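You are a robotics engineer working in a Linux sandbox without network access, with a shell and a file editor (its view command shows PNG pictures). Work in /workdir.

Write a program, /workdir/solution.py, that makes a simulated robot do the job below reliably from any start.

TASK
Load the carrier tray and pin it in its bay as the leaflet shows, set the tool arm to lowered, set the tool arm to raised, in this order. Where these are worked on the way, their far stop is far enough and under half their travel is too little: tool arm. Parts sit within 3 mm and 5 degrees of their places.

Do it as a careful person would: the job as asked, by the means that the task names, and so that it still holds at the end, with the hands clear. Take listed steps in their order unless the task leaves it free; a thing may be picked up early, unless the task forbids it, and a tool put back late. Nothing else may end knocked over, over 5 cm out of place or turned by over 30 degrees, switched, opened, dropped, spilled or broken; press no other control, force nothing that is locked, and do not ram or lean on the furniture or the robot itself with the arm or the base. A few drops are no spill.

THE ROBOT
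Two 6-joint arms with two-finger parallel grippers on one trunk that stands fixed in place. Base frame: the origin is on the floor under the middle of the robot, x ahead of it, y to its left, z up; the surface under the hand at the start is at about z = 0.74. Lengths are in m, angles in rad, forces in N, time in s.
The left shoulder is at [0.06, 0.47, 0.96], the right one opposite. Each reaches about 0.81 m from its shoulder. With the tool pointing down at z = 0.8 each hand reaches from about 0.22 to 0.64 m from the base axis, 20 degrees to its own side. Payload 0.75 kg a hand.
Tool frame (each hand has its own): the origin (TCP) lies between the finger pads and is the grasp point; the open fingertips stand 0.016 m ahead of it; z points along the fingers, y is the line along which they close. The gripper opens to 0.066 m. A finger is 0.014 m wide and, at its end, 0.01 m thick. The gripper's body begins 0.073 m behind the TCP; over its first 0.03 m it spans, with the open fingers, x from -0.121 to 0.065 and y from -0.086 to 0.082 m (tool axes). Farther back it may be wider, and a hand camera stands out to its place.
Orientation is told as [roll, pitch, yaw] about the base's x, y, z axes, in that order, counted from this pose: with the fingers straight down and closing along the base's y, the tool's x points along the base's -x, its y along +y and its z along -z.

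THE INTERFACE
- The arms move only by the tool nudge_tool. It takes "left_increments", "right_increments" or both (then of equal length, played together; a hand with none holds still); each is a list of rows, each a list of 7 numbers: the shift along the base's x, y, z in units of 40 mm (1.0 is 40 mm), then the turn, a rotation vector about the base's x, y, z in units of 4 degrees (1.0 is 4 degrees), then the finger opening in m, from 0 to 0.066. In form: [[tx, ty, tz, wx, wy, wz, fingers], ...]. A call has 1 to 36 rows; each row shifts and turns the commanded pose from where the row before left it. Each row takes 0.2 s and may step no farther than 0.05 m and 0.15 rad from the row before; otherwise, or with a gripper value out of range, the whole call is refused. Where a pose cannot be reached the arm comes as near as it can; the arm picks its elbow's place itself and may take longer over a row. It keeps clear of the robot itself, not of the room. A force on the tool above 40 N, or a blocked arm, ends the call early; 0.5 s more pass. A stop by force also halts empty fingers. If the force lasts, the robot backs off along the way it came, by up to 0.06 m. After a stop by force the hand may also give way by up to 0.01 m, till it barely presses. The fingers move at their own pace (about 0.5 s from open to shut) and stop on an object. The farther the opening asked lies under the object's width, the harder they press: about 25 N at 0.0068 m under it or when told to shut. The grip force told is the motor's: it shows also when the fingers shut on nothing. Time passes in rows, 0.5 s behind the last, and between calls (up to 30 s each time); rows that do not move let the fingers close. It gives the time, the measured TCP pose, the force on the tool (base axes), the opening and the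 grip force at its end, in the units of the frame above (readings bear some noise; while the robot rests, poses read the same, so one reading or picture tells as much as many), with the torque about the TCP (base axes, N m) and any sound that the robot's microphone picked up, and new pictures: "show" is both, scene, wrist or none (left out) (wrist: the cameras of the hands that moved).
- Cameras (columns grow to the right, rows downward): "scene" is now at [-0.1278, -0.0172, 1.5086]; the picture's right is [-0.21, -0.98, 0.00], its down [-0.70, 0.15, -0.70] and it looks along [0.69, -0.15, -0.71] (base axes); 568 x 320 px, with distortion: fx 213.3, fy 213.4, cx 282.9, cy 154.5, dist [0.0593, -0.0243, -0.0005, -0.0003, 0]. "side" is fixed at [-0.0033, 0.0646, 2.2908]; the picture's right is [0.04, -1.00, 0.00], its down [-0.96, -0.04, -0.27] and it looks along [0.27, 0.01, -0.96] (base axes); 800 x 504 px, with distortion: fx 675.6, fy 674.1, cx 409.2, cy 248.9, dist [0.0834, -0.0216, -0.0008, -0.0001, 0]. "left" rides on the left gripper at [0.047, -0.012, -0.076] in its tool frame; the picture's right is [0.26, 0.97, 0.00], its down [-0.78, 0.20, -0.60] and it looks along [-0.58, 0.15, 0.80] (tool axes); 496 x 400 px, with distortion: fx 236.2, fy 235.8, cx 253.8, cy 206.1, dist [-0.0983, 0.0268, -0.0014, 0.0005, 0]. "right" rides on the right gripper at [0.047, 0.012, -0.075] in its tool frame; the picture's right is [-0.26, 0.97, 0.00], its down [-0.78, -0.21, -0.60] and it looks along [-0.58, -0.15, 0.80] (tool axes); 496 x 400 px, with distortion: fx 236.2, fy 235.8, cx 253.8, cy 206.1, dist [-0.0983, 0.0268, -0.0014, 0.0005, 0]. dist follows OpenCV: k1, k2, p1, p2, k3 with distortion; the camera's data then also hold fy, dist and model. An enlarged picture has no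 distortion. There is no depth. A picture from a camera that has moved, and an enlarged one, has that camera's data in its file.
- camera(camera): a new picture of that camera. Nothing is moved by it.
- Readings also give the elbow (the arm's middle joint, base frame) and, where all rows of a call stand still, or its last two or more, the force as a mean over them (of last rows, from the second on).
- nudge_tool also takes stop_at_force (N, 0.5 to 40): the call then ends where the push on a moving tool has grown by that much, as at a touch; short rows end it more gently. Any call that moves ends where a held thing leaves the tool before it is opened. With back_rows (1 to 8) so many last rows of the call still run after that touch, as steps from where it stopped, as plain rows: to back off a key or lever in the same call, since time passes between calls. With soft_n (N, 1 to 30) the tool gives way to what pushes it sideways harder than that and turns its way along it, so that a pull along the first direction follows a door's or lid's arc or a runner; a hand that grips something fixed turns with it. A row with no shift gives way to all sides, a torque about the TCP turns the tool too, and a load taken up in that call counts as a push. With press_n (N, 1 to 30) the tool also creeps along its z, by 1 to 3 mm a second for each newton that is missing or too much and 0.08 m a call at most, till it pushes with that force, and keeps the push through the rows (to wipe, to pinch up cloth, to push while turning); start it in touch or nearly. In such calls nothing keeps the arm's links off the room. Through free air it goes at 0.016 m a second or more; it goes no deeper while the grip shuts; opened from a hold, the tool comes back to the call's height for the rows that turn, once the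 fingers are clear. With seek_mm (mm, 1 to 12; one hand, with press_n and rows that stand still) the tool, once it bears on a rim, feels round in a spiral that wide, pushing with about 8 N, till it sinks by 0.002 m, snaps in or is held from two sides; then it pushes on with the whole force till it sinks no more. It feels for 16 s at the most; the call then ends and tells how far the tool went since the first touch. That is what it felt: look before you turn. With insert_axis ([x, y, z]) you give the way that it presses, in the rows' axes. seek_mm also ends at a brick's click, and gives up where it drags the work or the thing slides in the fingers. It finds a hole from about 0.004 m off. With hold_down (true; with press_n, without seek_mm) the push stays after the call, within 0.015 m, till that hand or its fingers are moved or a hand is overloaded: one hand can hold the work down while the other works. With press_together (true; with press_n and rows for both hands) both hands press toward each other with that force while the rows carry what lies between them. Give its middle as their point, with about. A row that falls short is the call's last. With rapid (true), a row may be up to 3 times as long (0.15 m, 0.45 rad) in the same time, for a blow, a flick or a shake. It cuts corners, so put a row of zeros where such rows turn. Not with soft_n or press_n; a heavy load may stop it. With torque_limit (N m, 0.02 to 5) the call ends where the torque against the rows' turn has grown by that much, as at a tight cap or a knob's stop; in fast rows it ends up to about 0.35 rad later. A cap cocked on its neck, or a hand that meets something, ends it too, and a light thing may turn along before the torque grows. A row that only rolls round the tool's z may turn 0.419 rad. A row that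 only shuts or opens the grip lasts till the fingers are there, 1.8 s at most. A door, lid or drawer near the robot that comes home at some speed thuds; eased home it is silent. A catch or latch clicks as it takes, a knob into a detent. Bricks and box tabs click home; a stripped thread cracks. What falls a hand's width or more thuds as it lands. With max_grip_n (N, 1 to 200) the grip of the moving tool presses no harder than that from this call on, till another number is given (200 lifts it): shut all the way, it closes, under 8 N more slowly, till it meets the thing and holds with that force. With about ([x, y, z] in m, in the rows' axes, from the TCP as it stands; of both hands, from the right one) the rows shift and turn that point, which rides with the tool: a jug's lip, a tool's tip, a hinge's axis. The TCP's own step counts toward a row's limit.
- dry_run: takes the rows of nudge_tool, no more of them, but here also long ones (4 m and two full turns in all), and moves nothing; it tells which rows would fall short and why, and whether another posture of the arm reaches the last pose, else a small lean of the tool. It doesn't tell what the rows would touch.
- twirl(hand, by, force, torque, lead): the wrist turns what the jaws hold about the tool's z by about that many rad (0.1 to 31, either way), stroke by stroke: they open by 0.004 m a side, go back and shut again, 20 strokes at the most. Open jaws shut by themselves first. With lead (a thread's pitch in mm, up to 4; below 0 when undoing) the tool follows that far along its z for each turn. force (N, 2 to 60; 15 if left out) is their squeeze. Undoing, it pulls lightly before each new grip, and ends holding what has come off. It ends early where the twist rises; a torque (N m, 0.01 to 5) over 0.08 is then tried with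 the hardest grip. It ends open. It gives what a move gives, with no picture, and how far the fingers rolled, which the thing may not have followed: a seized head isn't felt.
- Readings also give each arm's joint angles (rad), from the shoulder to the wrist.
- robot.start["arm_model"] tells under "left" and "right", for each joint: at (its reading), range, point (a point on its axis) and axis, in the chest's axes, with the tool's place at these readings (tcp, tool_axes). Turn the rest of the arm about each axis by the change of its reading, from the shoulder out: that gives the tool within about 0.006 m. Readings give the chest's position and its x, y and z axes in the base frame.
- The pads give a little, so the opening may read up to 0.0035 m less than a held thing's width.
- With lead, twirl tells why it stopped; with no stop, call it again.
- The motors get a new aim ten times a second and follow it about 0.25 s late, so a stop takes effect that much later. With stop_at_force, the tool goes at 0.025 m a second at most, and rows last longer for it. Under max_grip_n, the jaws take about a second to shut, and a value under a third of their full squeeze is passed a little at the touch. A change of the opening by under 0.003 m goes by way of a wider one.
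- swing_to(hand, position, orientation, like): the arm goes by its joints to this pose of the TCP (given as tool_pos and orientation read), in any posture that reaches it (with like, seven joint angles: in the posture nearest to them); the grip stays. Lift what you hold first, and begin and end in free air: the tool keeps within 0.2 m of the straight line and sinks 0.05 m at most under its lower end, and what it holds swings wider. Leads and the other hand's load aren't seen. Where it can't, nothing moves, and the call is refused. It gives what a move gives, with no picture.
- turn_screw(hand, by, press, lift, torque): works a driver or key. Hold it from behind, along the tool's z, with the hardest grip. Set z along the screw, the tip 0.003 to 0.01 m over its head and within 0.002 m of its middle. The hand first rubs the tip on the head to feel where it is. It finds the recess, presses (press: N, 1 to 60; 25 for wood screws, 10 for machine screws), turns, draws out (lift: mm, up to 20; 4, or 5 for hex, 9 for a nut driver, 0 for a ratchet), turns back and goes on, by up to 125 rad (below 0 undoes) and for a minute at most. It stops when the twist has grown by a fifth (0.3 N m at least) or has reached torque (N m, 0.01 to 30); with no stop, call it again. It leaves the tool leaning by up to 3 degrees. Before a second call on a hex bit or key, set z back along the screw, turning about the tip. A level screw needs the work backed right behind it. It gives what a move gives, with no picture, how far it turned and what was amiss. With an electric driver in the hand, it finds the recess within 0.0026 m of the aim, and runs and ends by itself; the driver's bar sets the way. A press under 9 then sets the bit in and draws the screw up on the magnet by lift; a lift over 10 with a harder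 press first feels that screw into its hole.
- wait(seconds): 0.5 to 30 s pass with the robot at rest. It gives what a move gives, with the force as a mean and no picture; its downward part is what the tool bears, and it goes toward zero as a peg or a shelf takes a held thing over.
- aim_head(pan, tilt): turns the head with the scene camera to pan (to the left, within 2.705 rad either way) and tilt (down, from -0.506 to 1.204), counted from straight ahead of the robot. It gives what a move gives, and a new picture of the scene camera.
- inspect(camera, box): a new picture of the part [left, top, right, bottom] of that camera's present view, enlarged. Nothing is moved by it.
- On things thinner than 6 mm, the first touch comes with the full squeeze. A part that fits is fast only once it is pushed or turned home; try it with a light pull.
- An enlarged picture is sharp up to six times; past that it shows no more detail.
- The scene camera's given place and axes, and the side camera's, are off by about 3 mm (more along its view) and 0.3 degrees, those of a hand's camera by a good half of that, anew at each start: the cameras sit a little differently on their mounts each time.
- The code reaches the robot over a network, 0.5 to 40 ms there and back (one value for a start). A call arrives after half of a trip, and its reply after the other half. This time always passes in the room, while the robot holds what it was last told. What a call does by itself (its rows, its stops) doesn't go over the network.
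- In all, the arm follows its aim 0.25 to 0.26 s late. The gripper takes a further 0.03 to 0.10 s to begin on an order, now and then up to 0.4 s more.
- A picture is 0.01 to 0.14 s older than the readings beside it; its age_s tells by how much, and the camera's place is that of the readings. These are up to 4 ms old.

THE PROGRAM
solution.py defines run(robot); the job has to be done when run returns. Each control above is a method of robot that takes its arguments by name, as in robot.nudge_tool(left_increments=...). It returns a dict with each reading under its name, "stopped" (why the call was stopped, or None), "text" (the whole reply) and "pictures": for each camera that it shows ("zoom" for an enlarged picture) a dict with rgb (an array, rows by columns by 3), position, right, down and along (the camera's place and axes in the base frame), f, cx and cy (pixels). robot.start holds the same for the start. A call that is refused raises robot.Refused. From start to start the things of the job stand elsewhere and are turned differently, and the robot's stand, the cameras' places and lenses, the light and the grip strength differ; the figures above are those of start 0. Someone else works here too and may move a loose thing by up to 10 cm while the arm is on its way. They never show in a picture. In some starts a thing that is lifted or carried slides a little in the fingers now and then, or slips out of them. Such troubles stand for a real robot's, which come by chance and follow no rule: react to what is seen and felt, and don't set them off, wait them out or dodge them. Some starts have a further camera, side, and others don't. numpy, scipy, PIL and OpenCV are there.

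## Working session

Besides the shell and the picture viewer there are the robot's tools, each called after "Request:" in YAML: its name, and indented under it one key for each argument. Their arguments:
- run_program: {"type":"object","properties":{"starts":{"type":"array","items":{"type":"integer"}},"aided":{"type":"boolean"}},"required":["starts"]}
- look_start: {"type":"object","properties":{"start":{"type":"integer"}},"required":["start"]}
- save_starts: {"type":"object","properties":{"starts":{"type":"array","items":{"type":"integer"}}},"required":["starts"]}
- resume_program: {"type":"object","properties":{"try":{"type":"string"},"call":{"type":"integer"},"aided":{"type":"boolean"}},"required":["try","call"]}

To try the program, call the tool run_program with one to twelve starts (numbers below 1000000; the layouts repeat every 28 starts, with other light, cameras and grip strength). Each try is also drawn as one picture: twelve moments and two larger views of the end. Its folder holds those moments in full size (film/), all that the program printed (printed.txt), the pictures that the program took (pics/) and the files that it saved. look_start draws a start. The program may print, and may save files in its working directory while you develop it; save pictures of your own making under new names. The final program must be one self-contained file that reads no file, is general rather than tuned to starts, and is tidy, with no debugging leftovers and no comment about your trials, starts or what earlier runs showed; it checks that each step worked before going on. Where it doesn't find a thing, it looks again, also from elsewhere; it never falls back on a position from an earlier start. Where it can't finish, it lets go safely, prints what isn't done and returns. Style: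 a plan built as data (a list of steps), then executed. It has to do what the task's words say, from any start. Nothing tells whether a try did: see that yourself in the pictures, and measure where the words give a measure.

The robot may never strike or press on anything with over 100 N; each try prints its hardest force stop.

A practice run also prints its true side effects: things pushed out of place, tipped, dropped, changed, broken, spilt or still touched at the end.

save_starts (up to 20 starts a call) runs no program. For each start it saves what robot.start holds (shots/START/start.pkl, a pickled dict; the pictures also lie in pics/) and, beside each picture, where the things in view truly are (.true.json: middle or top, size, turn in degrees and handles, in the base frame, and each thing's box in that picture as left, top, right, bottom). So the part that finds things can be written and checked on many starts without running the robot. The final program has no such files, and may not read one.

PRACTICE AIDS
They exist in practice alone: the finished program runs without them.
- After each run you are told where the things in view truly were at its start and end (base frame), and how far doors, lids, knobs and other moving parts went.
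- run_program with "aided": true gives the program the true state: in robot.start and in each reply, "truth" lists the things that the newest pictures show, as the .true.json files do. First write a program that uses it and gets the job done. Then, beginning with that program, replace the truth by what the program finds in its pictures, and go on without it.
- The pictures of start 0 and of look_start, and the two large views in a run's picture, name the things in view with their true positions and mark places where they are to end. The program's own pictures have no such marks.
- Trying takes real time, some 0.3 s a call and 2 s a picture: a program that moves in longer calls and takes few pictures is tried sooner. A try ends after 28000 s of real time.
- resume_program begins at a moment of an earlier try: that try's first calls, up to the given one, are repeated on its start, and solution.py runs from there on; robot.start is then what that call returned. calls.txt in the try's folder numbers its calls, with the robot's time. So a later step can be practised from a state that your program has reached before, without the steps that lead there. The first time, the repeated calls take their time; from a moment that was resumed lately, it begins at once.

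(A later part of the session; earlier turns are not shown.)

```bash
cd /workdir; cat src/f_know.py
```

```text
# ---------------------------------------------------------------- what is known of the room

LEVEL = (0.02, 0.02, 0.003, 0.02, 0.02, 0.2)        # slack of a thing that stands on a known surface
FLAT = (0.02, 0.02, 0.0001, 0.002, 0.002, 0.2)
FREE = (0.03, 0.03, 0.03, 0.15, 0.15, 0.15)
NEAR = (0.004, 0.004, 0.004, 0.05, 0.05, 0.08)
STANDING, LYING = (0.01, 0.01, 0.004, 0.03, 0.03, 0.2), (0.01, 0.01, 0.0025, 0.07, 0.07, 0.2)
SOCKETED = (0.002, 0.002, 0.005, 0.08, 0.08, 0.05)
BROAD, NARROW = (10, 8, 6, 4, 3, 2, 2), (5, 3, 2, 2)
HEAD_ERRORS = np.r_[[0.004] * 3, [0.006] * 3]
ARM_ERRORS = np.r_[0.025, 0.02, 0.02, [0.055] * 3, [0.008] * 3, [0.002] * 3, [0.0035] * 3]
RING_MARKS = [(x, y) for y in (195.6, 138.7) for x in (-119.0, -43.5, 32.2)]    # on the leaflet, pocket by pocket
PINNED = shift(y=-0.1416, z=PIN_SEAT)      # the pin's pose in the tray's frame


def colour_at(view, points):
    layers = np.median(view.sample(view.layers, points), axis=0)
    return RED if layers[RED] > 0.2 else BLUE if layers[BLUE] > 0.25 else DARK


def seat(pocket, turned=False):
    """A coil's pose in a pocket, in the tray's frame."""
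    return shift(*np.array(POCKETS[pocket]) * MM, SEAT) @ spin(EZ, np.pi * turned)


@dataclass
class Sighting:
    """A landmark as one of the cameras saw it."""
    eye: object
    state: np.ndarray       # what the camera's pose is reckoned from
    thing: Thing
    seen: np.ndarray        # the landmark's pose in the camera's frame
    weights: np.ndarray

    def misfit(self, errors, frame):
        expected, middle = inverse(self.eye.camera(self.state, errors)) @ frame, self.thing.kind.shape.middle
        return self.weights @ np.r_[carry(expected, middle) - carry(self.seen, middle), turn_of(expected @ inverse(self.seen))]


class Room:
    def __init__(self, robot):
        self.head, self.arms = Head(robot), [Arm(robot, "left"), Arm(robot, "right")]
        self.bay = self.rack = self.leaflet = self.tool_arm = self.tray = None
        self.parts = []         # the coils and the pin
        self.order = []         # for each pocket, the kind of coil and its pose in the tray's frame
        self.voids = []         # places where a part was looked for in vain
        self.sightings, self.surveys = [], 0

    def things(self, without):
        return [thing for thing in (self.bay, self.rack, self.leaflet, self.tool_arm, self.tray, *self.parts)
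                if thing and thing not in without]

    def boxes(self, *without):
        """All that an arm has to keep clear of."""
        fixed = SURROUNDINGS + placed(self.bay.frame, TOWER + BACK_OF_BENCH) + ([] if self.surveys else UNSURVEYED)
        return fixed + [box for thing in self.things(without) for box in thing.boxes]

    def obstacles(self, thing):
        """All that an arm has to keep clear of while it moves a thing."""
        return self.boxes(thing, *(self.riders() if thing is self.tray else ()))

    def screens(self, *without):
        """All that may hide something from a camera. The bay's plate lies under the things and is left out."""
        solids = [solid.at(thing.frame) for thing in self.things(without)
                  for solid in thing.kind.shape.solids[thing is self.bay:]]
        return solids + (solids_of(placed(self.bay.frame, TOWER)) if self.bay else [])

    def on_surface(self, spots):
        """The spots, each set on top of what lies there: the bench, the bay's plate, the rack or the tray."""
        spots = np.c_[spots[:, :2], np.full(len(spots), BENCH)]
        for centre, half in (self.bay.boxes[0], self.rack.boxes[0], self.tray.boxes[1]):
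            inside = (np.abs(carry(inverse(centre), spots)[:, :2]) < half[:2]).all(1)
            spots[inside, 2] = centre[2, 3] + half[2]
        return spots

    def rested(self, part):
        """The nearest pose in which a part would rest on what lies under it."""
        rest = max(part.kind.rests, key=lambda rest: rest[0, 2, :3] @ part.frame[2, :3])[0]
        return shift(*part.mark[:2], self.on_surface(part.middle[None])[0, 2]) @ spin(EZ, heading(part.frame)) @ rest

    def sunk(self, kind, frame):
        """Whether a part in this pose would reach into what it ought to rest on."""
        feet = carry(frame, 0.6 * kind.marks[1:])
        return (self.on_surface(feet) - feet)[:, 2].max() > 0.006

    def riders(self):
        """The parts that are in the tray."""
        body = self.tray.boxes[1:2]
        return [part for part in self.parts if part.snug or clearance(body, part.frame[None, :3, 3], 0) < 0.002]

    def occupant(self, kind, local):
        frame = self.tray.frame @ local
        return next((part for part in self.parts if part.kind is kind and part.off(frame) < 0.003), None)

    def seated(self):
        """The coils that sit as the leaflet shows."""
        return [coil for coil in itertools.starmap(self.occupant, self.order) if coil]

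    def pinned(self):
        return self.occupant(PIN, PINNED)

    def loose(self):
        in_place = self.seated() + [self.pinned()]
        return [part for part in self.parts if part not in in_place]

    def move_tray(self, frame):
        for part in self.riders():
            part.frame = frame @ inverse(self.tray.frame) @ part.frame
        self.tray.frame = frame

    # -- the cameras' errors

    def note(self, eye, state, thing, match):
        camera = eye.camera(state, eye.errors)
        axes = np.kron(np.eye(2), camera[:3, :3].T)
        sight = np.r_[carry(inverse(camera) @ match.frame, thing.kind.shape.middle), 0, 0, 0]
        doubt = 4 * axes @ match.doubt @ axes.T + np.diag(np.repeat([0.0006, 0.0035], 3) ** 2) + 0.005 ** 2 * np.outer(sight, sight)
        self.sightings.append(Sighting(eye, state, thing, inverse(camera) @ match.frame, np.linalg.inv(np.linalg.cholesky(doubt))))

    def adjust(self):
        """Finds the errors of the arms and cameras, and the landmarks' places, that best explain all sightings."""
        eyes, landmarks = [self.head, *self.arms], list(dict.fromkeys(sighting.thing for sighting in self.sightings))
        scales = np.r_[HEAD_ERRORS, ARM_ERRORS, ARM_ERRORS, np.tile([0.05, 0.05, 0.2], len(landmarks))]

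        def unpack(values):
            *errors, moves = np.split(values * scales, (6, 21, 36))
            return dict(zip(eyes, errors)), {thing: thing.frame @ shift(x, y) @ spin(EZ, angle)
                                             for thing, (x, y, angle) in zip(landmarks, moves.reshape(-1, 3))}

        def misfits(values):
            errors, frames = unpack(values)
            return np.concatenate([values] + [each.misfit(errors[each.eye], frames[each.thing]) for each in self.sightings])

        start = np.r_[np.concatenate([eye.errors for eye in eyes]), np.zeros(3 * len(landmarks))] / scales
        errors, frames = unpack(least_squares(misfits, start, loss="soft_l1", f_scale=2.5, ftol=1e-3, max_nfev=12).x)
        for eye in eyes:
            eye.errors = errors[eye]
        for thing in landmarks:
            thing.frame = frames[thing]
        self.tool_arm.frame = levelled(self.bay.frame, self.tool_arm.frame[2, 3])

    # -- large things, by the scene camera

    def locate(self, kind, attitudes, spots):
        """Searches the overview for a thing and measures it in an enlarged picture. None if it isn't seen."""
        overview = self.head.overview
        frames = overview.search(kind.sketch, attitudes, spots, 1.0, 6, 0.03)
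        for rough in sorted((overview.fit(kind.sketch, frame, LEVEL, (3, 2, 2)) for frame in frames), key=lambda m: -m.score)[:3]:
            thing = Thing(kind, rough.frame)
            view = self.head.look(thing.middle + 1.15 * (thing.corners - thing.middle)).among(self.screens(self.tray, *self.parts))
            match = view.fit(kind.shape, rough.frame, LEVEL, BROAD[2:])
            if match.score > 0.55 and match.seen > 0.5:
                thing.frame = match.frame
                return thing, view
        return None, None

    def landmark(self, kind, attitudes, spots):
        thing, view = self.locate(kind, attitudes, spots)
        if thing:
            self.note(self.head, self.head.told, thing, view.fit(kind.shape, thing.frame, FREE, NARROW))
            thing.frame = levelled(thing.frame, BENCH)
        return thing

    def find_fixtures(self):
        self.bay = self.bay or self.landmark(BAY, spin(EZ, np.arange(-110, -69, 5) * DEG), grid((0.35, 0.75), (-0.35, 0.35), 0.005, BENCH))
        if not self.bay:
            raise Trouble("the bay isn't in sight")
        self.rack = self.rack or self.landmark(RACK, spin(EZ, heading(self.bay.frame) + np.arange(-10, 11, 5) * DEG),
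                                               grid((0.22, 0.7), (-0.6, 0.6), 0.004, BENCH))
        self.tool_arm = Thing(HEAD, self.bay.frame)
        if not self.rack:
            raise Trouble("the rack isn't in sight")

    def read_leaflet(self):
        attitudes = spin(EZ, np.arange(-126, -53, 4) * DEG) @ spin(EX, 60 * DEG)
        self.leaflet, view = self.locate(LEAFLET, attitudes, grid((0.45, 0.85), (-0.65, 0.65), 0.006, BENCH))
        if not self.leaflet:
            raise Trouble("the leaflet isn't in sight")

        def patch(x, y):
            return carry(self.leaflet.frame, np.array([(x + a, y + b, 0) for a in (-3, 0, 3) for b in (-14, -12, 12, 14)]) * MM)

        order = []
        for pocket, (x, y) in enumerate(RING_MARKS):
            ends = [patch(x, y), patch(x - 49, y)]
            lights = [np.median(view.sample(view.layers[..., BRIGHT], end)) for end in ends]
            if abs(lights[0] - lights[1]) < 0.2:
                raise Trouble("a ring on the leaflet can't be made out")
            turned = lights[1] < lights[0]
            order.append((COILS[colour_at(view, ends[int(turned)])], seat(pocket, turned)))
        self.order = order

    def tray_level(self, frame):
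        """The height at which the tray rests in this place."""
        plate, half = self.bay.boxes[0]
        return BENCH + PLATE * (np.abs(carry(inverse(plate) @ frame, (0, -0.01, 0)))[:2] < half[:2]).all()

    def find_tray(self):
        spots = grid((0.2, 0.72), (-0.6, 0.7), 0.007, BENCH + 0.003)
        overview = self.head.overview
        cream = cv2.dilate(overview.stands_out(CREAM, 61), np.ones((5, 5)))
        tray, view = self.locate(TRAY, spin(EZ, np.arange(0, 360, 6) * DEG), spots[overview.sample(cream, spots + TRAY_TOP * EZ) > 0.12])
        if not tray:
            raise Trouble("the tray isn't in sight")
        level = self.tray_level(tray.frame)
        frame = view.fit(TRAY.shape, tray.frame, FLAT, BROAD[2:], prior=levelled(tray.frame, level)).frame
        self.tray = self.tray or Thing(TRAY, frame)
        self.move_tray(levelled(frame, level))
        return view

    # -- coils and pin

    @staticmethod
    def judged(view, kind, match, expected, known=False):
        """The part that a match stands for. A coil counts for nothing if its ring has another colour."""
        ring = carry(match.frame, RING)
        ring = ring[view.holds(view.project(ring)) & ~hidden(view.solids, ring, view.frame[:3, 3])]
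        right = kind is PIN or (colour_at(view, ring) == kind.colour if len(ring) > 3 else known)
        askew = np.linalg.norm(match.frame[2, :3] - expected[2, :3])
        return Thing(kind, match.frame, right * match.score * min(1.0, match.seen / 0.45) - 0.3 * max(askew - 0.05, 0))

    def identify(self, view, kind, frame, slack):
        """Fits a part near this pose."""
        match = view.fit(kind.sketch, frame, slack, (5, 4, 3))
        if match.score > 0.4:
            match = view.fit(kind.shape, match.frame, slack, (3, 2, 2), frame)
        return self.judged(view, kind, match, frame)

    def find_again(self, view, part):
        """Fits a known part, from many poses round its own if need be."""
        view, slack = view.among(self.screens(part)), STANDING if part.upright else LYING
        prior = part.frame if part.snug else self.rested(part)
        match = view.fit(part.kind.shape, part.frame, slack, BROAD[2:], prior)
        if match.score < 0.62 and match.seen > 0.3:
            match = view.settle(part.kind.shape, [match.frame, part.frame, prior], slack, level_axes(view.frame[:3, 0]), prior)
        return self.judged(view, part.kind, match, prior, known=True)

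    def snap(self, part, local):
        """If a part is seen in the socket at this pose in the tray's frame, the socket tells its pose better than the picture."""
        frame, middle = self.tray.frame @ local, part.kind.shape.middle
        part.snug = bool((np.abs(carry(inverse(frame) @ part.frame, middle) - middle) < (0.0035, 0.0035, 0.004)).all())
        part.frame = frame if part.snug else part.frame
        return part

    def candidates(self, view, spots):
        """All that looks like a coil or the pin, over these spots or in the tray's pockets."""
        spots, found = self.on_surface(spots), []
        spots = spots[view.holds(view.project(spots), -20)]
        if not len(spots):
            return found
        view = view.among(self.screens(*self.parts))
        scale = view.focal[0] / np.linalg.norm(np.median(spots, axis=0) - view.frame[:3, 3]) * MM       # pixels a mm
        for kind in (*COILS.values(), PIN):
            striking = cv2.dilate(view.stands_out(kind.colour, int(35 * scale) | 1), np.ones((int(4 * scale) | 1,) * 2))
            for attitudes in kind.rests:
                likely = spots[view.sample(striking, spots + carry(attitudes[0], kind.marks[0])) > 0.3]
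                slack = STANDING if lean(attitudes[0]) < 0.1 else LYING
                frames = view.search(kind.sketch, attitudes, likely, 1.7 * scale, 10 if kind.colour == DARK else 5, 0.012)
                found += [self.identify(view, kind, frame, slack) for frame in frames if not self.sunk(kind, frame)]
        sockets = [(kind, seat(pocket, turned)) for kind in COILS.values() for pocket in range(len(POCKETS)) for turned in (False, True)]
        for kind, local in sockets + [(PIN, PINNED)]:
            frame = self.tray.frame @ local
            if np.linalg.norm((spots - carry(frame, kind.marks[0]))[:, :2], axis=1).min() < 0.005:
                found.append(self.snap(self.identify(view, kind, frame, SOCKETED), local))
        return found

    def lacking(self, parts):
        """The kinds of part that the job needs beyond these."""
        needed = [kind for kind, _ in self.order] + [PIN]
        known = [part.kind for part in parts] + [arm.load.kind for arm in self.arms if arm.load]
        return [kind for kind in dict.fromkeys(needed) if known.count(kind) < needed.count(kind)]

    def adopt(self, found, eye, kept=()):
        """Takes the best finds for the parts, leaving out those that merely read the same edges in another way."""
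        def merit(part):
            voids = sum(np.linalg.norm(part.middle - void) < 0.012 for void in self.voids)
            return part.score + 0.1 * part.upright + 0.1 * part.snug + 0.2 * part.checked - 0.1 * voids * part.doubtful

        self.parts = list(kept)
        for part in sorted(found, key=merit, reverse=True):
            if merit(part) < 0.55 or (part.kind not in self.lacking(self.parts) and part.score < 0.8):
                continue
            points = carry(part.frame, part.kind.sketch.outline(carry(inverse(part.frame), eye))[0])
            solids = solids_of([(centre, half + 0.0015) for other in self.parts for centre, half in other.boxes])
            if hidden(solids, eye + 1.3 * (points - eye), eye).mean() < 0.45:
                self.parts.append(part)

    def unchanged(self, view, part):
        """Whether a picture leaves it likely that a part is still where it was."""
        match = view.among(self.screens(part)).fit(part.kind.shape, part.frame, NEAR, NARROW)
        confirmed = match.score > 0.55 - 0.15 * part.snug and part.off(match.frame) < 0.007
        return part.score > 0 and (confirmed or match.seen < 0.25)

    def survey(self):
        """Finds the tray and the parts with the scene camera, tile by tile. The arms have to be out of its way."""
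        @cache
        def view_of(tile):
            within = spots[tiles == tile]
            return self.head.look(corners(within.min(0) - (0.03, 0.03, 0), within.max(0) + (0.03, 0.03, 0.06)))

        self.find_tray()
        spots = grid((0.18, 0.74), (-0.66, 0.62), 0.0025, BENCH)
        local = carry(inverse(self.bay.frame), spots)
        spots = spots[(local[:, 1] > BENCH_FRONT) & (local[:, 1] < 0.16)]
        tiles = np.floor((spots[:, :2] - spots[:, :2].min(0)) / (0.24, 0.33)) @ (100, 1)
        self.parts = [part for part in self.parts if self.unchanged(view_of(tiles[np.linalg.norm(spots - part.mark, axis=1).argmin()]), part)]
        if self.lacking(self.parts):
            found = [part for tile in np.unique(tiles) for part in self.candidates(view_of(tile), spots[tiles == tile])]
            self.adopt(found + [part for part in self.parts if part.checked], self.head.told[:3, 3])
        self.surveys += 1

    def revise(self, view, point, radius, sought=None):
        """Takes the parts round a point from a picture of a hand's camera. Of the old ones only the sought one is given up."""
        spots = point + grid((-radius, radius), (-radius, radius), 0.0025)
        found = [part for part in self.candidates(view, spots[np.linalg.norm(spots - point, axis=1) < radius]) if part.score > 0.58]
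        inside = [part for part in self.parts if part is sought or (np.linalg.norm((part.mark - point)[:2]) < radius and not part.snug)]
        for part in inside:
            again = self.find_again(view, part)
            found += [again] if again.score > (0.47 if part.checked or part.score > 0.7 else 0.6) else []
        for part in found:
            part.checked = True
        self.adopt(found, view.frame[:3, 3], [part for part in self.parts if part not in inside])
        for part in inside:
            replaced = any(np.linalg.norm(other.middle - part.middle) < 0.02 for other in self.parts)
            if part is not sought and part.kind in self.lacking(self.parts) and not replaced:
                self.parts.append(part)

    def sighted(self, part):
        """What a hand's camera has found of this part's kind near its place, or None."""
        finds = [other for other in self.parts
                 if other.kind is part.kind and other.checked and np.linalg.norm(other.middle - part.middle) < 0.05]
        return min(finds, key=lambda other: other.off(part.frame), default=None)

    # -- places to be

    def viewpoints(self, arm, point, distances):
        """The postures from which an arm's camera has a clear sight of a point."""
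        attitudes = np.array([spin(EZ, yaw * DEG) @ pose(rotation=POINTING_DOWN) @ spin(EY, tilt * DEG) @ spin(EX, roll * DEG)
                              for yaw in range(0, 360, 30) for tilt in (-15, 5, 25, 45) for roll in (-25, 0, 25)])
        joints = arm.solve(np.vstack([pose(point) @ attitudes @ pose(-carry(arm.mount, (0, -0.12 * far, far))) for far in distances]))
        joints = joints[strain(joints) < 0.8]
        joints = joints[clearance(self.boxes(), *arm.balls(joints, WIDE)) > 0.015]
        eyes, solids = arm.camera(joints, arm.errors)[:, :3, 3], solids_of(placed(self.bay.frame, TOWER) + self.tool_arm.boxes + self.leaflet.boxes)
        return joints[~hidden(solids, eyes, point)]

    def free_places(self, thing, avoid):
        """Poses on the bench or the bay's plate where there is room for a thing: upright, or lying if it lies now."""
        spots = self.on_surface(carry(self.bay.frame, grid((-0.48, 0.49), (-0.25, 0.0), 0.04)))
        attitudes = [spin(EZ, np.arange(0, 360, 30) * DEG)]
        attitudes += [rest[::5] for rest in thing.kind.rests[1:] if rest[0, 2, :3] @ thing.frame[2, :3] > 0.8]
        spots = spots[spots[:, 2] < BENCH + 1.5 * PLATE]
        frames, levels = (pose(spots)[:, None] @ np.vstack(attitudes)).reshape(-1, 4, 4), spots[:, 2:].repeat(sum(map(len, attitudes)), 0)
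        balls = carried(thing.kind.balls, np.eye(4))
        centres = balls[:, :3] @ frames[:, :3, :3].swapaxes(1, 2) + frames[:, None, :3, 3]
        free = clearance(self.boxes(thing, *self.riders()) + list(avoid), centres + 0.016 * EZ, balls[:, 3]) > 0.009
        for aside in corners((-0.022, -0.022), (0.022, 0.022)):
            probes = centres.reshape(-1, 3) + (*aside, 0)
            level = self.on_surface(probes)[:, 2] - 10 * (carry(inverse(self.bay.frame), probes)[:, 1] < BENCH_FRONT)
            free &= (np.abs(level.reshape(len(frames), -1) - levels) < 0.003).all(1)
        others = [box for part in self.parts if part is not thing for box in part.boxes]
        return frames[free & (clearance(others, centres, balls[:, 3]) > 0.025 if others else True)]
```

```bash
cd /workdir; sed -n 1,340p src/g_job.py
```

```text
# ---------------------------------------------------------------- the job

LIFT, LEAST_LIFT = 0.02, 0.008      # how far a thing is raised when taken
HOVER = 0.045                       # from how high it is put in its place
TRAY_HEIGHTS = (0.026, 0.052)       # of the tray's foot over the bench while it is carried
ENTRY = shift(y=-0.135, z=PLATE)    # the tray on the plate before the guides, in the bay's frame
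HOME = shift(z=PLATE)
CORRIDOR = blocks((-135, 135, -330, 60, 0, 60))
STROKE = 0.08                       # of the tool arm
IN_HAND = (0.001, 0.0007, 0.002, 0.012, 0.015, 0.012)       # slack of a held thing, in the grip's axes
ASKEW_IN_HAND, SWIVELLED = (0.003, 0.001, 0.003, 0.03, 0.1, 0.03), (0.003, 0.003, 0.003, 0.05, 0.1, 0.1)
UPRIGHT, TOPPLED = (0.004, 0.004, 0.0025, 0.012, 0.012, 0.08), (0.004, 0.004, 0.0025, 0.06, 0.06, 0.08)
ON_BENCH = (0.005, 0.005, 0.002, 0.008, 0.008, 0.04)
MOST_ACTS = 150


@dataclass
class Hop:
    """One way to move a thing: to its place, or to a resting place on the way there."""
    cost: float
    thing: Thing
    arm: Arm
    grasp: Grasp
    goal: np.ndarray
    final: bool


class Job:
    def __init__(self, robot):
        self.room = Room(robot)
        self.arms = self.room.arms
        self.achieved = set()       # steps that leave no trace in the room's state
        self.stops = {}             # the tool arm's depth as it was seen at its stops
        self.blame = Counter()      # for each arm and grasp, a charge for having failed

    # -- moving an arm

    def router(self, arm, opening, load=None, hold=None):
        extra, riders = [], self.room.riders() if load is self.room.tray else []
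        for thing in [load] + riders if load else []:
            extra.append(carried(thing.kind.balls, hold @ inverse(load.frame) @ thing.frame))
        return Router(arm, self.room.boxes(load, *riders), opening, np.vstack(extra) if extra else ())

    def travel(self, arm, joints, opening=None):
        """Takes an arm through the air to a posture, once the other one is out of the way."""
        self.withdraw(arm)
        self.route(arm, joints, opening)

    def route(self, arm, joints, opening=None):
        router = self.router(arm, max(arm.gap, opening or 0), arm.load, arm.hold)
        path = router.by_joints(arm.joints, joints)
        if path is None:
            raise Trouble(f"there is no clear way for the {arm.name} arm")
        arm.opening = opening or arm.opening
        arm.follow(router.paced(path, 0.035 if arm.load else 0.05))

    def visit(self, arm, options, merits):
        """Takes an arm, with its fingers wide, to the best of these postures to which there is a way."""
        self.withdraw(arm)
        router = self.router(arm, WIDE)
        for joints in options[np.argsort(-merits)[:12]]:
            if router.by_joints(arm.joints, joints) is not None:
                self.route(arm, joints, WIDE)
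                return True
        return False

    def withdraw(self, but=None):
        for arm in self.arms:
            if arm is not but and np.abs(arm.joints - arm.parked).max() > 0.15:
                self.route(arm, arm.parked)

    # -- getting to know the room

    def clear_view(self):
        for arm in self.arms:
            arm.swing(arm.parked)
        self.achieved.add("clear view")

    def gaze(self, look):
        """Looks with the head turned ahead, and to either side if that doesn't do."""
        self.withdraw()
        for pan in (0.0, 0.3, -0.3):
            self.room.head.aim(pan)
            try:
                return look()
            except Trouble:
                if pan < 0:
                    raise

    def calibrate(self, arm):
        """Looks at landmarks from several postures, to learn how far the arm's readings are off."""
        room = self.room
        room.sightings = [each for each in room.sightings if each.eye is not arm]
        view = self.gaze(room.find_tray)
        near = min((room.tray, room.rack), key=lambda thing: np.linalg.norm(thing.middle - SHOULDER * (1, arm.side, 1)))
        if near is room.tray:
            near = replace(near)        # the tray may be moved later; its sightings stay with this place
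            room.note(room.head, room.head.told, near, view.fit(TRAY.shape, near.frame, FREE, NARROW))
        visited, count = [arm.parked], 0
        for thing in (near, near, near, room.bay, near, near, room.bay, near, near, near):
            options = room.viewpoints(arm, thing.middle, (0.24, 0.3))
            novelty = np.linalg.norm((options[:, None] - np.array(visited)) * (1.5, 1, 1, 1, 1, 0.5), axis=2).min(1)
            if count == 7 or not self.visit(arm, options, (count > 0) * novelty - strain(options)):
                continue
            visited.append(arm.joints)
            view = arm.look().among(room.screens(thing, room.tray if thing.kind is TRAY else thing))
            match = self.seek(view, thing, 0.07 if count < 2 else 0.03, FREE)
            if match.score > 0.55 and match.seen > 0.4:
                room.note(arm, arm.joints, thing, match)
                room.adjust()
                count += 1
                arm.margin = 0.04 / 2 ** count
        misfits = [np.linalg.norm(each.misfit(arm.errors, each.thing.frame)) for each in room.sightings if each.eye is arm]
        if count < 5 or sorted(misfits)[-2] > 6:
            raise Trouble(f"the {arm.name} hand's pictures don't agree with each other")
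        arm.margin = 0.0
        self.achieved.add(arm.name)

    @staticmethod
    def seek(view, thing, radius, slack):
        """Finds a large thing in a hand's picture, up to so far from where it is expected."""
        spots = thing.frame[:3, 3] + grid((-radius, radius), (-radius, radius), 0.003)
        attitudes = spin(EZ, heading(thing.frame) + np.arange(-9, 10, 3) * DEG)
        frames = [thing.frame] + view.search(thing.kind.sketch, attitudes, spots, 2.5, 4, 0.01)
        return max((view.fit(thing.kind.shape, frame, slack, BROAD) for frame in frames), key=lambda match: match.score * match.seen ** 0.3)

    def overlook(self, point, radius, sought=None):
        """Looks at the parts round a point from above, with the nearer hand that can."""
        for arm in sorted(self.arms, key=lambda arm: -arm.side * point[1]):
            options = self.room.viewpoints(arm, point, (0.22, 0.27))
            steepness = -arm.camera(options, arm.errors)[:, 2, 2] if len(options) else 0
            if not arm.load and self.visit(arm, options, steepness - strain(options)):
                return self.room.revise(arm.look(point + corners((-radius - 0.03,) * 3, (radius + 0.03,) * 3)), point, radius, sought)

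    def survey(self):
        self.gaze(self.room.survey)
        self.tool_arm_depth()
        self.achieved.add("survey")

    def all_found(self):
        room = self.room
        return room.pinned() or not (room.lacking(room.parts) or any(part.doubtful for part in room.parts))

    def search(self):
        """Looks closer at doubtful parts, and with the hands' cameras all over the bench for missing ones."""
        room = self.room
        for part in [part for part in room.parts if part.doubtful]:
            self.overlook(part.middle, 0.06, part)
            if not room.sighted(part):
                room.voids.append(part.middle)
            room.parts = [other for other in room.parts if other is not part]
        for x, y in itertools.product((0, 0.2, -0.2, 0.4, -0.4), (0.02, -0.19)):
            if room.lacking(room.parts):
                self.overlook(carry(room.bay.frame, (x, y, 0.02)), 0.15)
        if room.lacking(room.parts):
            raise Trouble(f"a {room.lacking(room.parts)[0].name} isn't in sight")

    # -- where the tray is

    def tray_in_bay(self):
        return inverse(self.room.bay.frame) @ self.room.tray.frame

    def tray_before_bay(self):
        local = self.tray_in_bay()
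        return abs(local[0, 3]) < 0.012 and -0.15 < local[1, 3] < 0.008 and abs(heading(local)) < 8 * DEG

    def tray_home(self):
        room = self.room
        return room.pinned() or room.tray.off(levelled(room.bay.frame, room.tray.frame[2, 3])) < 0.005

    def in_the_way(self):
        corridor = placed(self.room.bay.frame, CORRIDOR)
        return [part for part in self.room.loose() if clearance(corridor, part.corners[None], 0)[0] < 0.001]

    # -- planning how to move a thing

    def hops(self, costs, thing, grasps, goals, final):
        return [Hop(costs[a, k, g] + self.blame[self.arms[a], grasps[g]], thing, self.arms[a], grasps[g], goals[k], final)
                for a, k, g in np.argwhere(np.isfinite(costs))]

    def direct_hops(self, thing, goals):
        grasps, boxes = [grasp for grasp in thing.kind.grasps if grasp.fine], self.room.obstacles(thing)
        costs = efforts(self.arms, [thing.frame], grasps, LEAST_LIFT, boxes) + efforts(self.arms, goals, grasps, HOVER, boxes)
        return self.hops(costs, thing, grasps, goals, True)

    def relay_hops(self, thing, goals, avoid=()):
        """Ways to a resting place from which the thing is easier to bring to one of the goals."""
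        def onward(costs, places):
            fine = costs + [0 if grasp.fine else np.inf for grasp in grasps]
            far = np.linalg.norm(places[:, :3, 3] - goals[0][:3, 3], axis=1)
            raising = costs + [0 if lean(grasp.frame) > 120 * DEG else np.inf for grasp in grasps]
            return np.min([(fine + give).min((0, 2)), 10 + 20 * far + fine.min((0, 2)), 12 + 20 * far + raising.min((0, 2))], axis=0)

        grasps, places, boxes = thing.kind.grasps, self.room.free_places(thing, avoid), self.room.obstacles(thing)
        take = efforts(self.arms, [thing.frame], grasps, LEAST_LIFT, boxes)
        if not len(places) or not np.isfinite(take).any():
            return []
        useful = sorted({*np.argsort(take[:, 0], 1)[:, :14].ravel(), *(k for k, grasp in enumerate(grasps) if grasp.fine or abs(lean(grasp.frame) / DEG - 130) < 6)})
        grasps, take = [grasps[k] for k in useful], take[..., useful]
        give = efforts(self.arms, goals, grasps, HOVER, boxes).min(1, keepdims=True)
        rough = efforts(self.arms, places, grasps, LIFT)
        places = places[np.argsort((take + rough).min((0, 2)) + onward(rough, places))[:60]]
        rest = efforts(self.arms, places, grasps, LIFT, boxes)
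        moved = np.linalg.norm(places[:, :3, 3] - thing.frame[:3, 3], axis=1)
        return self.hops(take + rest + (3 + onward(rest, places) + moved)[:, None], thing, grasps, places, False)

    @staticmethod
    def tray_way(router, start, goal, hold):
        """The lowest level way for the tray, or None."""
        ways = (router.level(start, levelled(goal, BENCH + height), hold) for height in TRAY_HEIGHTS)
        return next((way for way in ways if way is not None), None)

    def lifted(self, arm, tool, thing):
        """The tool's pose once it has raised a thing, by as much as there is room for."""
        heights = np.linspace(LEAST_LIFT, LIFT, 4)
        tools = pose(np.outer(heights, EZ)) @ tool
        gaps = np.nan_to_num(Router(arm, self.room.obstacles(thing), 0.0).gaps(arm.solve(tools)), nan=-1)
        return tools[np.argmax(np.minimum(gaps, 0.008) + 0.01 * heights)]

    def open_hop(self, hops):
        """The cheapest of the hops for which there is a way to the thing and on with it, or None."""
        failed = []
        for hop in sorted(hops, key=lambda hop: hop.cost):
            arm, grasp, thing, hold = hop.arm, hop.grasp, hop.thing, inverse(hop.grasp.frame)
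            if len(failed) > 10 or failed.count((arm, grasp, thing)) > 1:
                continue
            loaded = self.router(arm, grasp.width, thing, hold)
            if thing is self.room.tray:
                way = self.tray_way(loaded, thing.frame, hop.goal, hold)
            else:
                ends = [self.lifted(arm, thing.frame @ grasp.frame, thing), shift(z=HOVER if hop.final else LIFT) @ hop.goal @ grasp.frame]
                way = loaded.by_joints(*arm.solve(np.array(ends)))
            if way is not None and self.router(arm, grasp.opening).by_joints(arm.joints, arm.solve(thing.frame @ grasp.back())) is not None:
                return hop
            failed.append((arm, grasp, thing))
        return None

    def choose(self, errands, avoid=()):
        """The best hop for any of these things, each with its goals."""
        direct = [hop for thing, goals in errands for hop in self.direct_hops(thing, goals)]
        hop = self.open_hop([hop for hop in direct if hop.cost < 4.5])
        for thing, goals in errands:
            hop = hop or self.open_hop([hop for hop in direct if hop.thing is thing] + self.relay_hops(thing, goals, avoid))
        if not hop:
            raise Trouble(f"there is no way to get at the {errands[0][0].kind.name}")
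        return hop

    # -- measuring with a hand's camera

    def measure(self, view, arm, thing, slack, prior=None):
        view, prior = view.among(self.room.screens(thing)), thing.frame if prior is None else prior
        rough = view.fit(thing.kind.shape, thing.frame, slack, BROAD, prior, arm.grip_axes).frame
        match = view.settle(thing.kind.shape, [thing.frame, rough], slack, arm.grip_axes, prior)
        if match.score < 0.42:
            raise Trouble(f"the {thing.kind.name} isn't where it was")
        return match.frame

    def measure_part(self, arm, part):
        view = arm.look(part.middle + 1.3 * (part.corners - part.middle))
        if part.snug:
            part.frame = self.measure(view, arm, part, NEAR)
        else:
            part.frame = self.measure(view, arm, part, UPRIGHT if part.upright else TOPPLED, self.room.rested(part))

    def measure_tray(self, view, arm):
        room, tray = self.room, self.room.tray
        held = [solid.at(arm.tool @ arm.hold) for solid in arm.load.kind.shape.solids] if arm.load else []
        view, prior = view.among(held + room.screens(tray)), levelled(tray.frame, room.tray_level(tray.frame))
        least, rivalry = (0.4, 0.12) if self.tray_before_bay() else (0.55, 0.03)     # in the bay little of it is seen
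        match = view.fit(TRAY.shape, tray.frame, ON_BENCH, BROAD, prior)
        if match.score < 0.66:
            rivals = [view.fit(TRAY.shape, pose(aside) @ prior, ON_BENCH, BROAD) for aside in grid((-0.006, 0.007), (-0.006, 0.007), 0.006)]
            match = max(rivals + [match], key=lambda other: other.score + rivalry * (other is match))
        if match.score < least:
            raise Trouble("the tray isn't where it was")
        room.move_tray(match.frame)

    def measure_hold(self, view, arm):
        """Finds how the load sits in the fingers, in which it may have sunk, tipped or turned. What can't be seen
        is taken to have stayed. Gives False if the load is in sight and still can't be made out."""
        kind, frame, axes = arm.load.kind, arm.tool @ arm.hold, arm.grip_axes
        if not arm.gripping:
            raise Trouble(f"the {kind.name} is no longer held as it was")
        view, tips = view.among(self.room.screens(arm.load)), pose(carry(arm.tool, (0, 0, 0.01)))
        fits = [(view.fit(kind.shape, shift(z=-sunk) @ frame, IN_HAND, (4, 3, 2, 2), axes=axes), 14 * sunk) for sunk in (0, 0.003, 0.006)]
        fits += [(view.fit(kind.shape, pose(aside * axes[:, 0]) @ frame, IN_HAND, (3, 2, 2), frame, axes), 0.02) for aside in (-MM, MM)]
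        match = max(fits, key=lambda fit: fit[0].score - fit[1])[0]
        if match.score < 0.55:
            slips = [shift(z=-sunk) @ spin(axes[:, 1], angle * DEG) for sunk in (0, 0.005, 0.01) for angle in both_ways(0, 4, 8, 13, 19)]
            slips += [spin(frame[:3, 2], angle * DEG) for angle in range(-90, 91, 6) if arm.grasp.swivels]
            other = view.settle(kind.shape, tips @ slips @ inverse(tips) @ frame, SWIVELLED if arm.grasp.swivels else ASKEW_IN_HAND, axes)
            match = other if other.score > max(0.6, match.score + 0.15) else match
        if match.score > 0.5 and match.seen > 0.25:
            arm.hold = inverse(arm.tool) @ match.frame
        return match.score > 0.3 or match.seen < 0.5

    # -- taking and leaving

    @staticmethod
    def close_in(arm, start, goal):
        arm.go(start, goal, pace=0.005)
        arm.approach(goal, 0.005 * unit((goal - start)[:3, 3]), [(0, 0, 0.01)], 0.0014)

    def clasp(self, arm, grasp, thing):
        arm.grip(0.0, 0.0)
        arm.grasp = grasp
        if not arm.gripping:
            self.let_go(arm)
            raise Trouble(f"the fingers didn't close on the {thing.kind.name}")
        arm.load, arm.hold = thing, inverse(arm.tool) @ thing.frame

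    def take(self, hop):
        """Grips a thing after two looks at it. Gives False if it was found so far off that a new plan is needed."""
        room, arm, grasp, thing = self.room, hop.arm, hop.grasp, hop.thing
        self.travel(arm, arm.solve(thing.frame @ grasp.back()), grasp.opening)
        view, expected = arm.look(), thing.frame
        if thing is room.tray:
            self.measure_tray(view, arm)
        else:
            room.revise(view, thing.mark, 0.03, thing)
            thing = room.sighted(thing)
            if not thing:
                room.voids.append(hop.thing.middle)
                raise Trouble(f"the {hop.thing.kind.name} isn't where it was")
        if thing.kind is PIN:       # it looks the same from all sides, so its heading is kept
            thing.frame = thing.frame @ spin(EZ, heading(inverse(thing.frame) @ expected))
        if thing.off(expected) > 0.02 or not np.isfinite(efforts([arm], [thing.frame], [grasp], 0.0, room.obstacles(thing))).all():
            return False
        arm.go(thing.frame @ grasp.back(), thing.frame @ grasp.back(0.5))
        if thing is room.tray:
            self.measure_tray(arm.look(), arm)
        else:
            self.measure_part(arm, thing)
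        self.close_in(arm, thing.frame @ grasp.back(0.5), thing.frame @ grasp.frame)
        self.clasp(arm, grasp, thing)
        room.parts, thing.snug = [part for part in room.parts if part is not thing], False
        return True
```

```bash
cd /workdir; sed -n 341,670p src/g_job.py
```

```text
    def let_go(self, arm, frame=None):
        """Opens the fingers and backs off. The load is left at this pose, or else where it hangs."""
        thing, grasp = arm.load, arm.grasp
        if thing and frame is None:
            frame = arm.tool @ arm.hold
        arm.relax()
        arm.load = None
        if thing is self.room.tray:
            self.room.move_tray(frame)
        elif thing and thing is not self.room.tool_arm:
            thing.frame = frame
            self.room.parts.append(thing)
        arm.release(grasp.opening)
        arm.go(arm.tool @ inverse(grasp.frame) @ grasp.back(), pace=0.007)

    def set_down(self, arm, goal):
        """Stands the load on a surface that it hangs over."""
        self.measure_hold(arm.look(), arm)
        self.close_in(arm, *(shift(z=height) @ goal @ inverse(arm.hold) for height in (0.013, 0.006)))
        arm.go(shift(z=goal[2, 3] - 0.001 - (arm.tool @ arm.hold)[2, 3]) @ arm.tool, pace=0.002, learn=False)
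        self.let_go(arm, pose((*(arm.tool @ arm.hold)[:2, 3], goal[2, 3]), goal[:3, :3]))

    def insert(self, arm, local, rim):
        """Fits the load into the tray at this pose in the tray's frame; rim is the height of the opening over the tray's foot."""
        def tool_for(height):
            return tray.frame @ shift(z=height - local[2, 3]) @ local @ inverse(arm.hold)

        def look(points=None):
            view = arm.look(points)
            if not self.measure_hold(view, arm):
                raise Trouble(f"the {part.kind.name} can't be made out in the fingers")
            self.measure_tray(view, arm)

        def height():
            return (inverse(tray.frame) @ arm.tool @ arm.hold)[2, 3]

        def lower(goal):
            arm.go(shift(z=goal - height()) @ arm.tool, pace=0.002, learn=False)

        room, part, tray = self.room, arm.load, self.room.tray
        surroundings = carry(local, corners((-0.04, -0.025, 0.01), (0.04, 0.025, 0.065)))
        self.travel(arm, arm.solve(tool_for(local[2, 3] + HOVER)))
        look()
        for _ in range(3):
            arm.go(tool_for(rim + 0.013), tool_for(rim + 0.008), pace=0.006)
            for gap in (0.005, 0.0045):
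                look(carry(tray.frame, surroundings))
                arm.approach(tool_for(rim + gap), -0.005 * EZ, carry(arm.hold, part.kind.marks[1:]), 0.0009)
            lower(rim - 0.006)
            if height() > rim - 0.003 and arm.force[2] < 8:     # held up by nothing but the joints' friction
                lower(rim - 0.011)
            if height() < rim - 0.003:
                break
            lower(rim + 0.01)
        else:
            raise Trouble(f"the {part.kind.name} doesn't go in")
        entered, rest = arm.tool, shift(z=local[2, 3] - 0.001 - height())
        for aside in ((0, 0), *circle(0.002, count=4), *circle(0.0035, count=6 * (part.kind is PIN))):
            arm.go(shift(*aside) @ entered, shift(*aside) @ rest @ entered, pace=0.002, learn=False)
            if height() < local[2, 3] + 0.004:
                break
        self.let_go(arm, tray.frame @ local)
        view = arm.look(carry(tray.frame, surroundings))
        self.measure_tray(view, arm)
        part.frame = self.measure(view, arm, part, SOCKETED)
        if not room.snap(part, local).snug:
            part.score = 0.0        # it is left to the next survey to tell where it is
            raise Trouble(f"the {part.kind.name} doesn't sit right")

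    def carry_tray(self, arm, goal):
        arm.go(levelled(arm.load.frame, BENCH + TRAY_HEIGHTS[0]) @ inverse(arm.hold), pace=0.004, learn=False)
        self.measure_hold(arm.look(), arm)
        router = self.router(arm, arm.gap, arm.load, arm.hold)
        path = self.tray_way(router, arm.tool @ arm.hold, goal, arm.hold)
        if path is None:
            raise Trouble("there is no clear way for the tray")
        arm.go(arm.frames(path[0])[1], pace=0.004, learn=False)
        arm.follow(router.paced(path, 0.014))
        self.set_down(arm, goal)

    def move(self, hop, rim=None):
        """Carries out a hop. Until it has worked, grasps like its own are charged for it."""
        room, arm = self.room, hop.arm
        local, blame = inverse(room.tray.frame) @ hop.goal, self.blame.copy()
        self.blame.update({(arm, grasp): 1 for grasp in hop.thing.kind.grasps if apart(grasp.frame, hop.grasp.frame)[1] < 10 * DEG})
        if not self.take(hop):
            return
        self.achieved -= {"check", "lowered", "raised", "finish"}
        if arm.load is room.tray:
            self.carry_tray(arm, hop.goal)
        else:
            arm.go(self.lifted(arm, arm.tool, arm.load), pace=0.005)
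            self.measure_hold(arm.look(), arm)
            if hop.final:
                self.insert(arm, local, rim)
            else:
                self.travel(arm, arm.solve(shift(z=LIFT) @ hop.goal @ inverse(arm.hold)))
                self.set_down(arm, hop.goal)
        self.blame = blame

    # -- the steps

    def load_coil(self):
        room = self.room
        errands = []
        for coil in room.loose():
            others = [box for part in room.parts if part is not coil for box in part.boxes]
            goals = [room.tray.frame @ local for kind, local in room.order if kind is coil.kind]
            goals = [goal for goal in goals if clearance(others, carry(goal, [[(x, 0, 0.022) for x in (-0.02, 0, 0.02)]]), 0)[0] > 0.008]
            if goals:
                errands.append((coil, goals))
        if not errands:
            raise Trouble("no coil is left for the empty pockets")
        self.move(self.choose(errands), TRAY_TOP)

    @staticmethod
    def pin_goals(tray_frame):
        return list(tray_frame @ PINNED @ spin(EZ, np.arange(0, 360, 15) * DEG))

    def clear_corridor(self):
        room = self.room
        avoid = placed(room.bay.frame, blocks((-170, 170, -400, 100, 0, 60), (-600, 0, -400, 100, 0, 60)))
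        hop = self.open_hop(self.relay_hops(self.in_the_way()[0], self.pin_goals(room.bay.frame @ HOME), avoid))
        if not hop:
            raise Trouble("there is no way to get at what lies in the tray's way")
        self.move(hop)

    def bring_tray(self):
        self.move(self.choose([(self.room.tray, [self.room.bay.frame @ ENTRY])]))

    def slide_tray(self):
        room, tray, home = self.room, self.room.tray, self.room.bay.frame @ HOME
        grasps = list(sliding_grasps())
        costs = efforts(self.arms, [tray.frame, home], grasps, 0.0, room.obstacles(tray)).sum(1, keepdims=True)
        hop = min(self.hops(costs, tray, grasps, [home], True), key=lambda hop: hop.cost, default=None)
        if not hop:
            raise Trouble("neither hand can slide the tray")
        if not self.take(hop):
            return
        arm, height = hop.arm, hop.arm.tool[2, 3]
        for depth in (max(self.tray_in_bay()[1, 3], -0.135), -0.07, -0.012, 0.006):
            view = arm.look()
            self.measure_hold(view, arm)
            room.move_tray(arm.tool @ arm.hold)
            match = view.among(room.screens(room.bay)).fit(BAY.shape, room.bay.frame, (0.001,) * 3 + (0.005,) * 3, BROAD[2:])
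            goal = (match.frame if match.score > 0.5 else room.bay.frame) @ HOME @ shift(y=depth) @ inverse(arm.hold)
            if depth > self.tray_in_bay()[1, 3] - 0.002:
                arm.go(pose((*goal[:2, 3], height), goal[:3, :3]), pace=0.005, learn=False)
        self.let_go(arm)
        self.achieved -= {"survey", "lowered", "raised", "finish"}

    def pin_tray(self):
        pin = next(part for part in self.room.parts if part.kind is PIN)
        self.move(self.choose([(pin, self.pin_goals(self.room.tray.frame))]), TONGUE)

    def tool_arm_depth(self):
        """How far the tool arm is down, by the scene camera."""
        room, tool_arm = self.room, self.room.tool_arm
        raised, lowered = room.bay.frame, room.bay.frame @ shift(z=-STROKE)
        view = room.head.look(np.vstack([Thing(HEAD, frame).corners for frame in (raised, lowered)]))
        view = view.among(room.screens(tool_arm))
        match = max((view.fit(HEAD.shape, between(raised, lowered, share), (0.001, 0.001, 0.01, 0.003, 0.003, 0.003), BROAD[1:])
                     for share in np.linspace(0, 1, 9)), key=lambda match: match.score)
        if match.score < 0.45:
            raise Trouble("the tool arm isn't in sight")
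        depth = raised[2, 3] - match.frame[2, 3]
        tool_arm.frame = raised @ shift(z=-depth * (depth > 0.006))
        return depth

    def take_handle(self):
        room, tool_arm = self.room, self.room.tool_arm
        self.tool_arm_depth()
        stations = [room.bay.frame @ shift(z=z) for z in (0.008, -STROKE / 2, -STROKE - 0.008)]
        costs = efforts(self.arms, stations, HEAD.grasps, 0.0, room.boxes(tool_arm)).sum(1, keepdims=True)
        for hop in sorted(self.hops(costs, tool_arm, HEAD.grasps, [tool_arm.frame], True), key=lambda hop: hop.cost):
            arm, grasp = hop.arm, hop.grasp
            if clearance(tool_arm.boxes[1:], *arm.balls(arm.solve(tool_arm.frame @ grasp.frame), grasp.opening)) > 0.005:
                break
        else:
            raise Trouble("neither hand can work the tool arm")
        self.blame[arm, grasp] += 2
        self.travel(arm, arm.solve(tool_arm.frame @ grasp.back()), grasp.opening)
        frame = self.measure(arm.look(), arm, tool_arm, (0.004,) * 3 + (0.01,) * 3)
        tool_arm.frame = room.bay.frame @ shift(z=(carry(frame, HEAD.shape.middle) - carry(room.bay.frame, HEAD.shape.middle))[2])
        self.close_in(arm, frame @ grasp.back(), frame @ grasp.frame)
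        self.clasp(arm, grasp, tool_arm)
        return arm

    def set_tool_arm(self, name, depth):
        room = self.room
        arm = next((arm for arm in self.arms if arm.load is room.tool_arm), None) or self.take_handle()
        sense = 1 if depth else -1

        def push(beyond, pace):
            before = arm.tool[2, 3]
            arm.go(room.bay.frame @ shift(z=-depth - sense * beyond) @ inverse(arm.hold), pace=pace, learn=False)
            return sense * (before - arm.tool[2, 3])

        push(-0.004, 0.006)
        push(0.006, 0.0015)
        stalled = any(push(beyond, 0.0015) < 0.001 for beyond in (0.011, 0.016, 0.021))
        self.stops[name] = self.tool_arm_depth()
        if not stalled or sense * (depth - self.stops[name]) > 0.008:
            raise Trouble(f"the tool arm doesn't come to its stop; it is {self.stops[name] / MM:.0f} mm down")
        self.achieved.add(name)

    def leave_handle(self):
        for arm in self.arms:
            if arm.load is self.room.tool_arm:
                self.let_go(arm)
        self.survey()

    def make_headroom(self):
        self.set_tool_arm("raised", 0.0)
        self.leave_handle()

    def finish(self):
        self.leave_handle()
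        if self.tool_arm_depth() > self.stops["raised"] + 0.003:
            self.achieved.discard("raised")
        if len(self.room.seated()) < len(POCKETS):
            raise Trouble("not all coils are seen in their pockets")
        self.achieved.add("finish")

    def check_load(self):
        self.survey()
        self.achieved.add("check")

    def free_hands(self):
        """Stands a part that is still in a hand on a free place."""
        for arm in self.arms:
            if arm.load:
                arm.load.frame, grasp = arm.tool @ arm.hold, replace(arm.grasp, frame=inverse(arm.hold))
                places = self.room.free_places(arm.load, ())
                costs = efforts([arm], places, [grasp], LIFT, self.room.boxes())[0, :, 0]
                if not np.isfinite(costs).any():
                    raise Trouble(f"there is no place for the {arm.load.kind.name}")
                self.travel(arm, arm.solve(shift(z=LIFT) @ places[costs.argmin()] @ grasp.frame))
                self.set_down(arm, places[costs.argmin()])

    def recover(self):
        """Gets the hands out of whatever they were at, so that the room can be looked at afresh."""
        room = self.room
        self.achieved -= {"survey", "finish"}
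        for arm in [arm for arm in self.arms if arm.load]:
            arm.read(arm.robot.wait(seconds=0.5))
            frame = arm.tool @ arm.hold
            if arm.load is room.tray and arm.gap > SHUT:
                level = room.on_surface(carry(frame, corners((-0.098, -0.16, 0), (0.098, 0.046, 0))))[:, 2].max()
                arm.go(shift(z=min(level, BENCH + PLATE) - frame[2, 3]) @ arm.tool, pace=0.003, learn=False)
            if arm.gap <= SHUT:
                arm.load = None
            if arm.load in (room.tray, room.tool_arm):
                self.let_go(arm)
            elif frame[2, 3] < BENCH + 0.04:
                arm.go(shift(z=LIFT) @ arm.tool, pace=0.005, learn=False)

    def give_up(self):
        if self.room.tray:
            self.recover()
            self.free_hands()
            self.withdraw()


@dataclass
class Step:
    name: str
    act: Callable
    done: Callable
    patience: int = 6       # how often it may fail


def plan(job):
    room = job.room

    def achieved(name):
        return lambda: name in job.achieved

    def loaded(count):
        return lambda: len(room.seated()) >= count or job.tray_home()

    return [
        Step("move the arms out of the camera's way", job.clear_view, achieved("clear view")),
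        Step("find the bay", partial(job.gaze, room.find_fixtures), lambda: room.bay and room.rack, 2),
        Step("read the leaflet", partial(job.gaze, room.read_leaflet), lambda: room.order, 2),
        *(Step(f"calibrate the {arm.name} arm", partial(job.calibrate, arm), achieved(arm.name), 4) for arm in job.arms),
        Step("survey the bench", job.survey, achieved("survey")),
        Step("free the hands", job.free_hands, lambda: all(arm.load in (None, room.tool_arm) for arm in job.arms)),
        Step("find all parts", job.search, job.all_found, 3),
        *(Step(f"load coil {count}", job.load_coil, loaded(count)) for count in range(1, len(POCKETS) + 1)),
        Step("clear the tray's way", job.clear_corridor, lambda: job.tray_home() or not job.in_the_way()),
        Step("bring the tray to the bay", job.bring_tray, job.tray_before_bay),
        Step("check the load", job.check_load, lambda: "check" in job.achieved or job.tray_home()),
        Step("make room under the tool arm", job.make_headroom, lambda: job.tray_home() or room.tool_arm.off(room.bay.frame) < MM, 3),
        Step("slide the tray home", job.slide_tray, job.tray_home),
        Step("pin the tray", job.pin_tray, room.pinned),
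        Step("lower the tool arm", partial(job.set_tool_arm, "lowered", STROKE), achieved("lowered"), 4),
        Step("raise the tool arm", partial(job.set_tool_arm, "raised", 0.0), achieved("raised"), 4),
        Step("withdraw and check", job.finish, achieved("finish"), 2),
    ]


def run(robot):
    def attempt(name, act):
        try:
            act()
        except (Trouble, robot.Refused) as trouble:
            print(f"{name}: {trouble}")
            return False
        return True

    job = Job(robot)
    steps = plan(job)
    for _ in range(MOST_ACTS):
        step = next((step for step in steps if not step.done()), None)
        if step is None:
            return
        if not step.patience:
            break
        if not attempt(step.name, step.act):
            step.patience -= 1
            attempt("get clear", job.recover)
    attempt("let go", job.give_up)
    print("Not done:", ", ".join(later.name for later in steps[steps.index(step):]))
```

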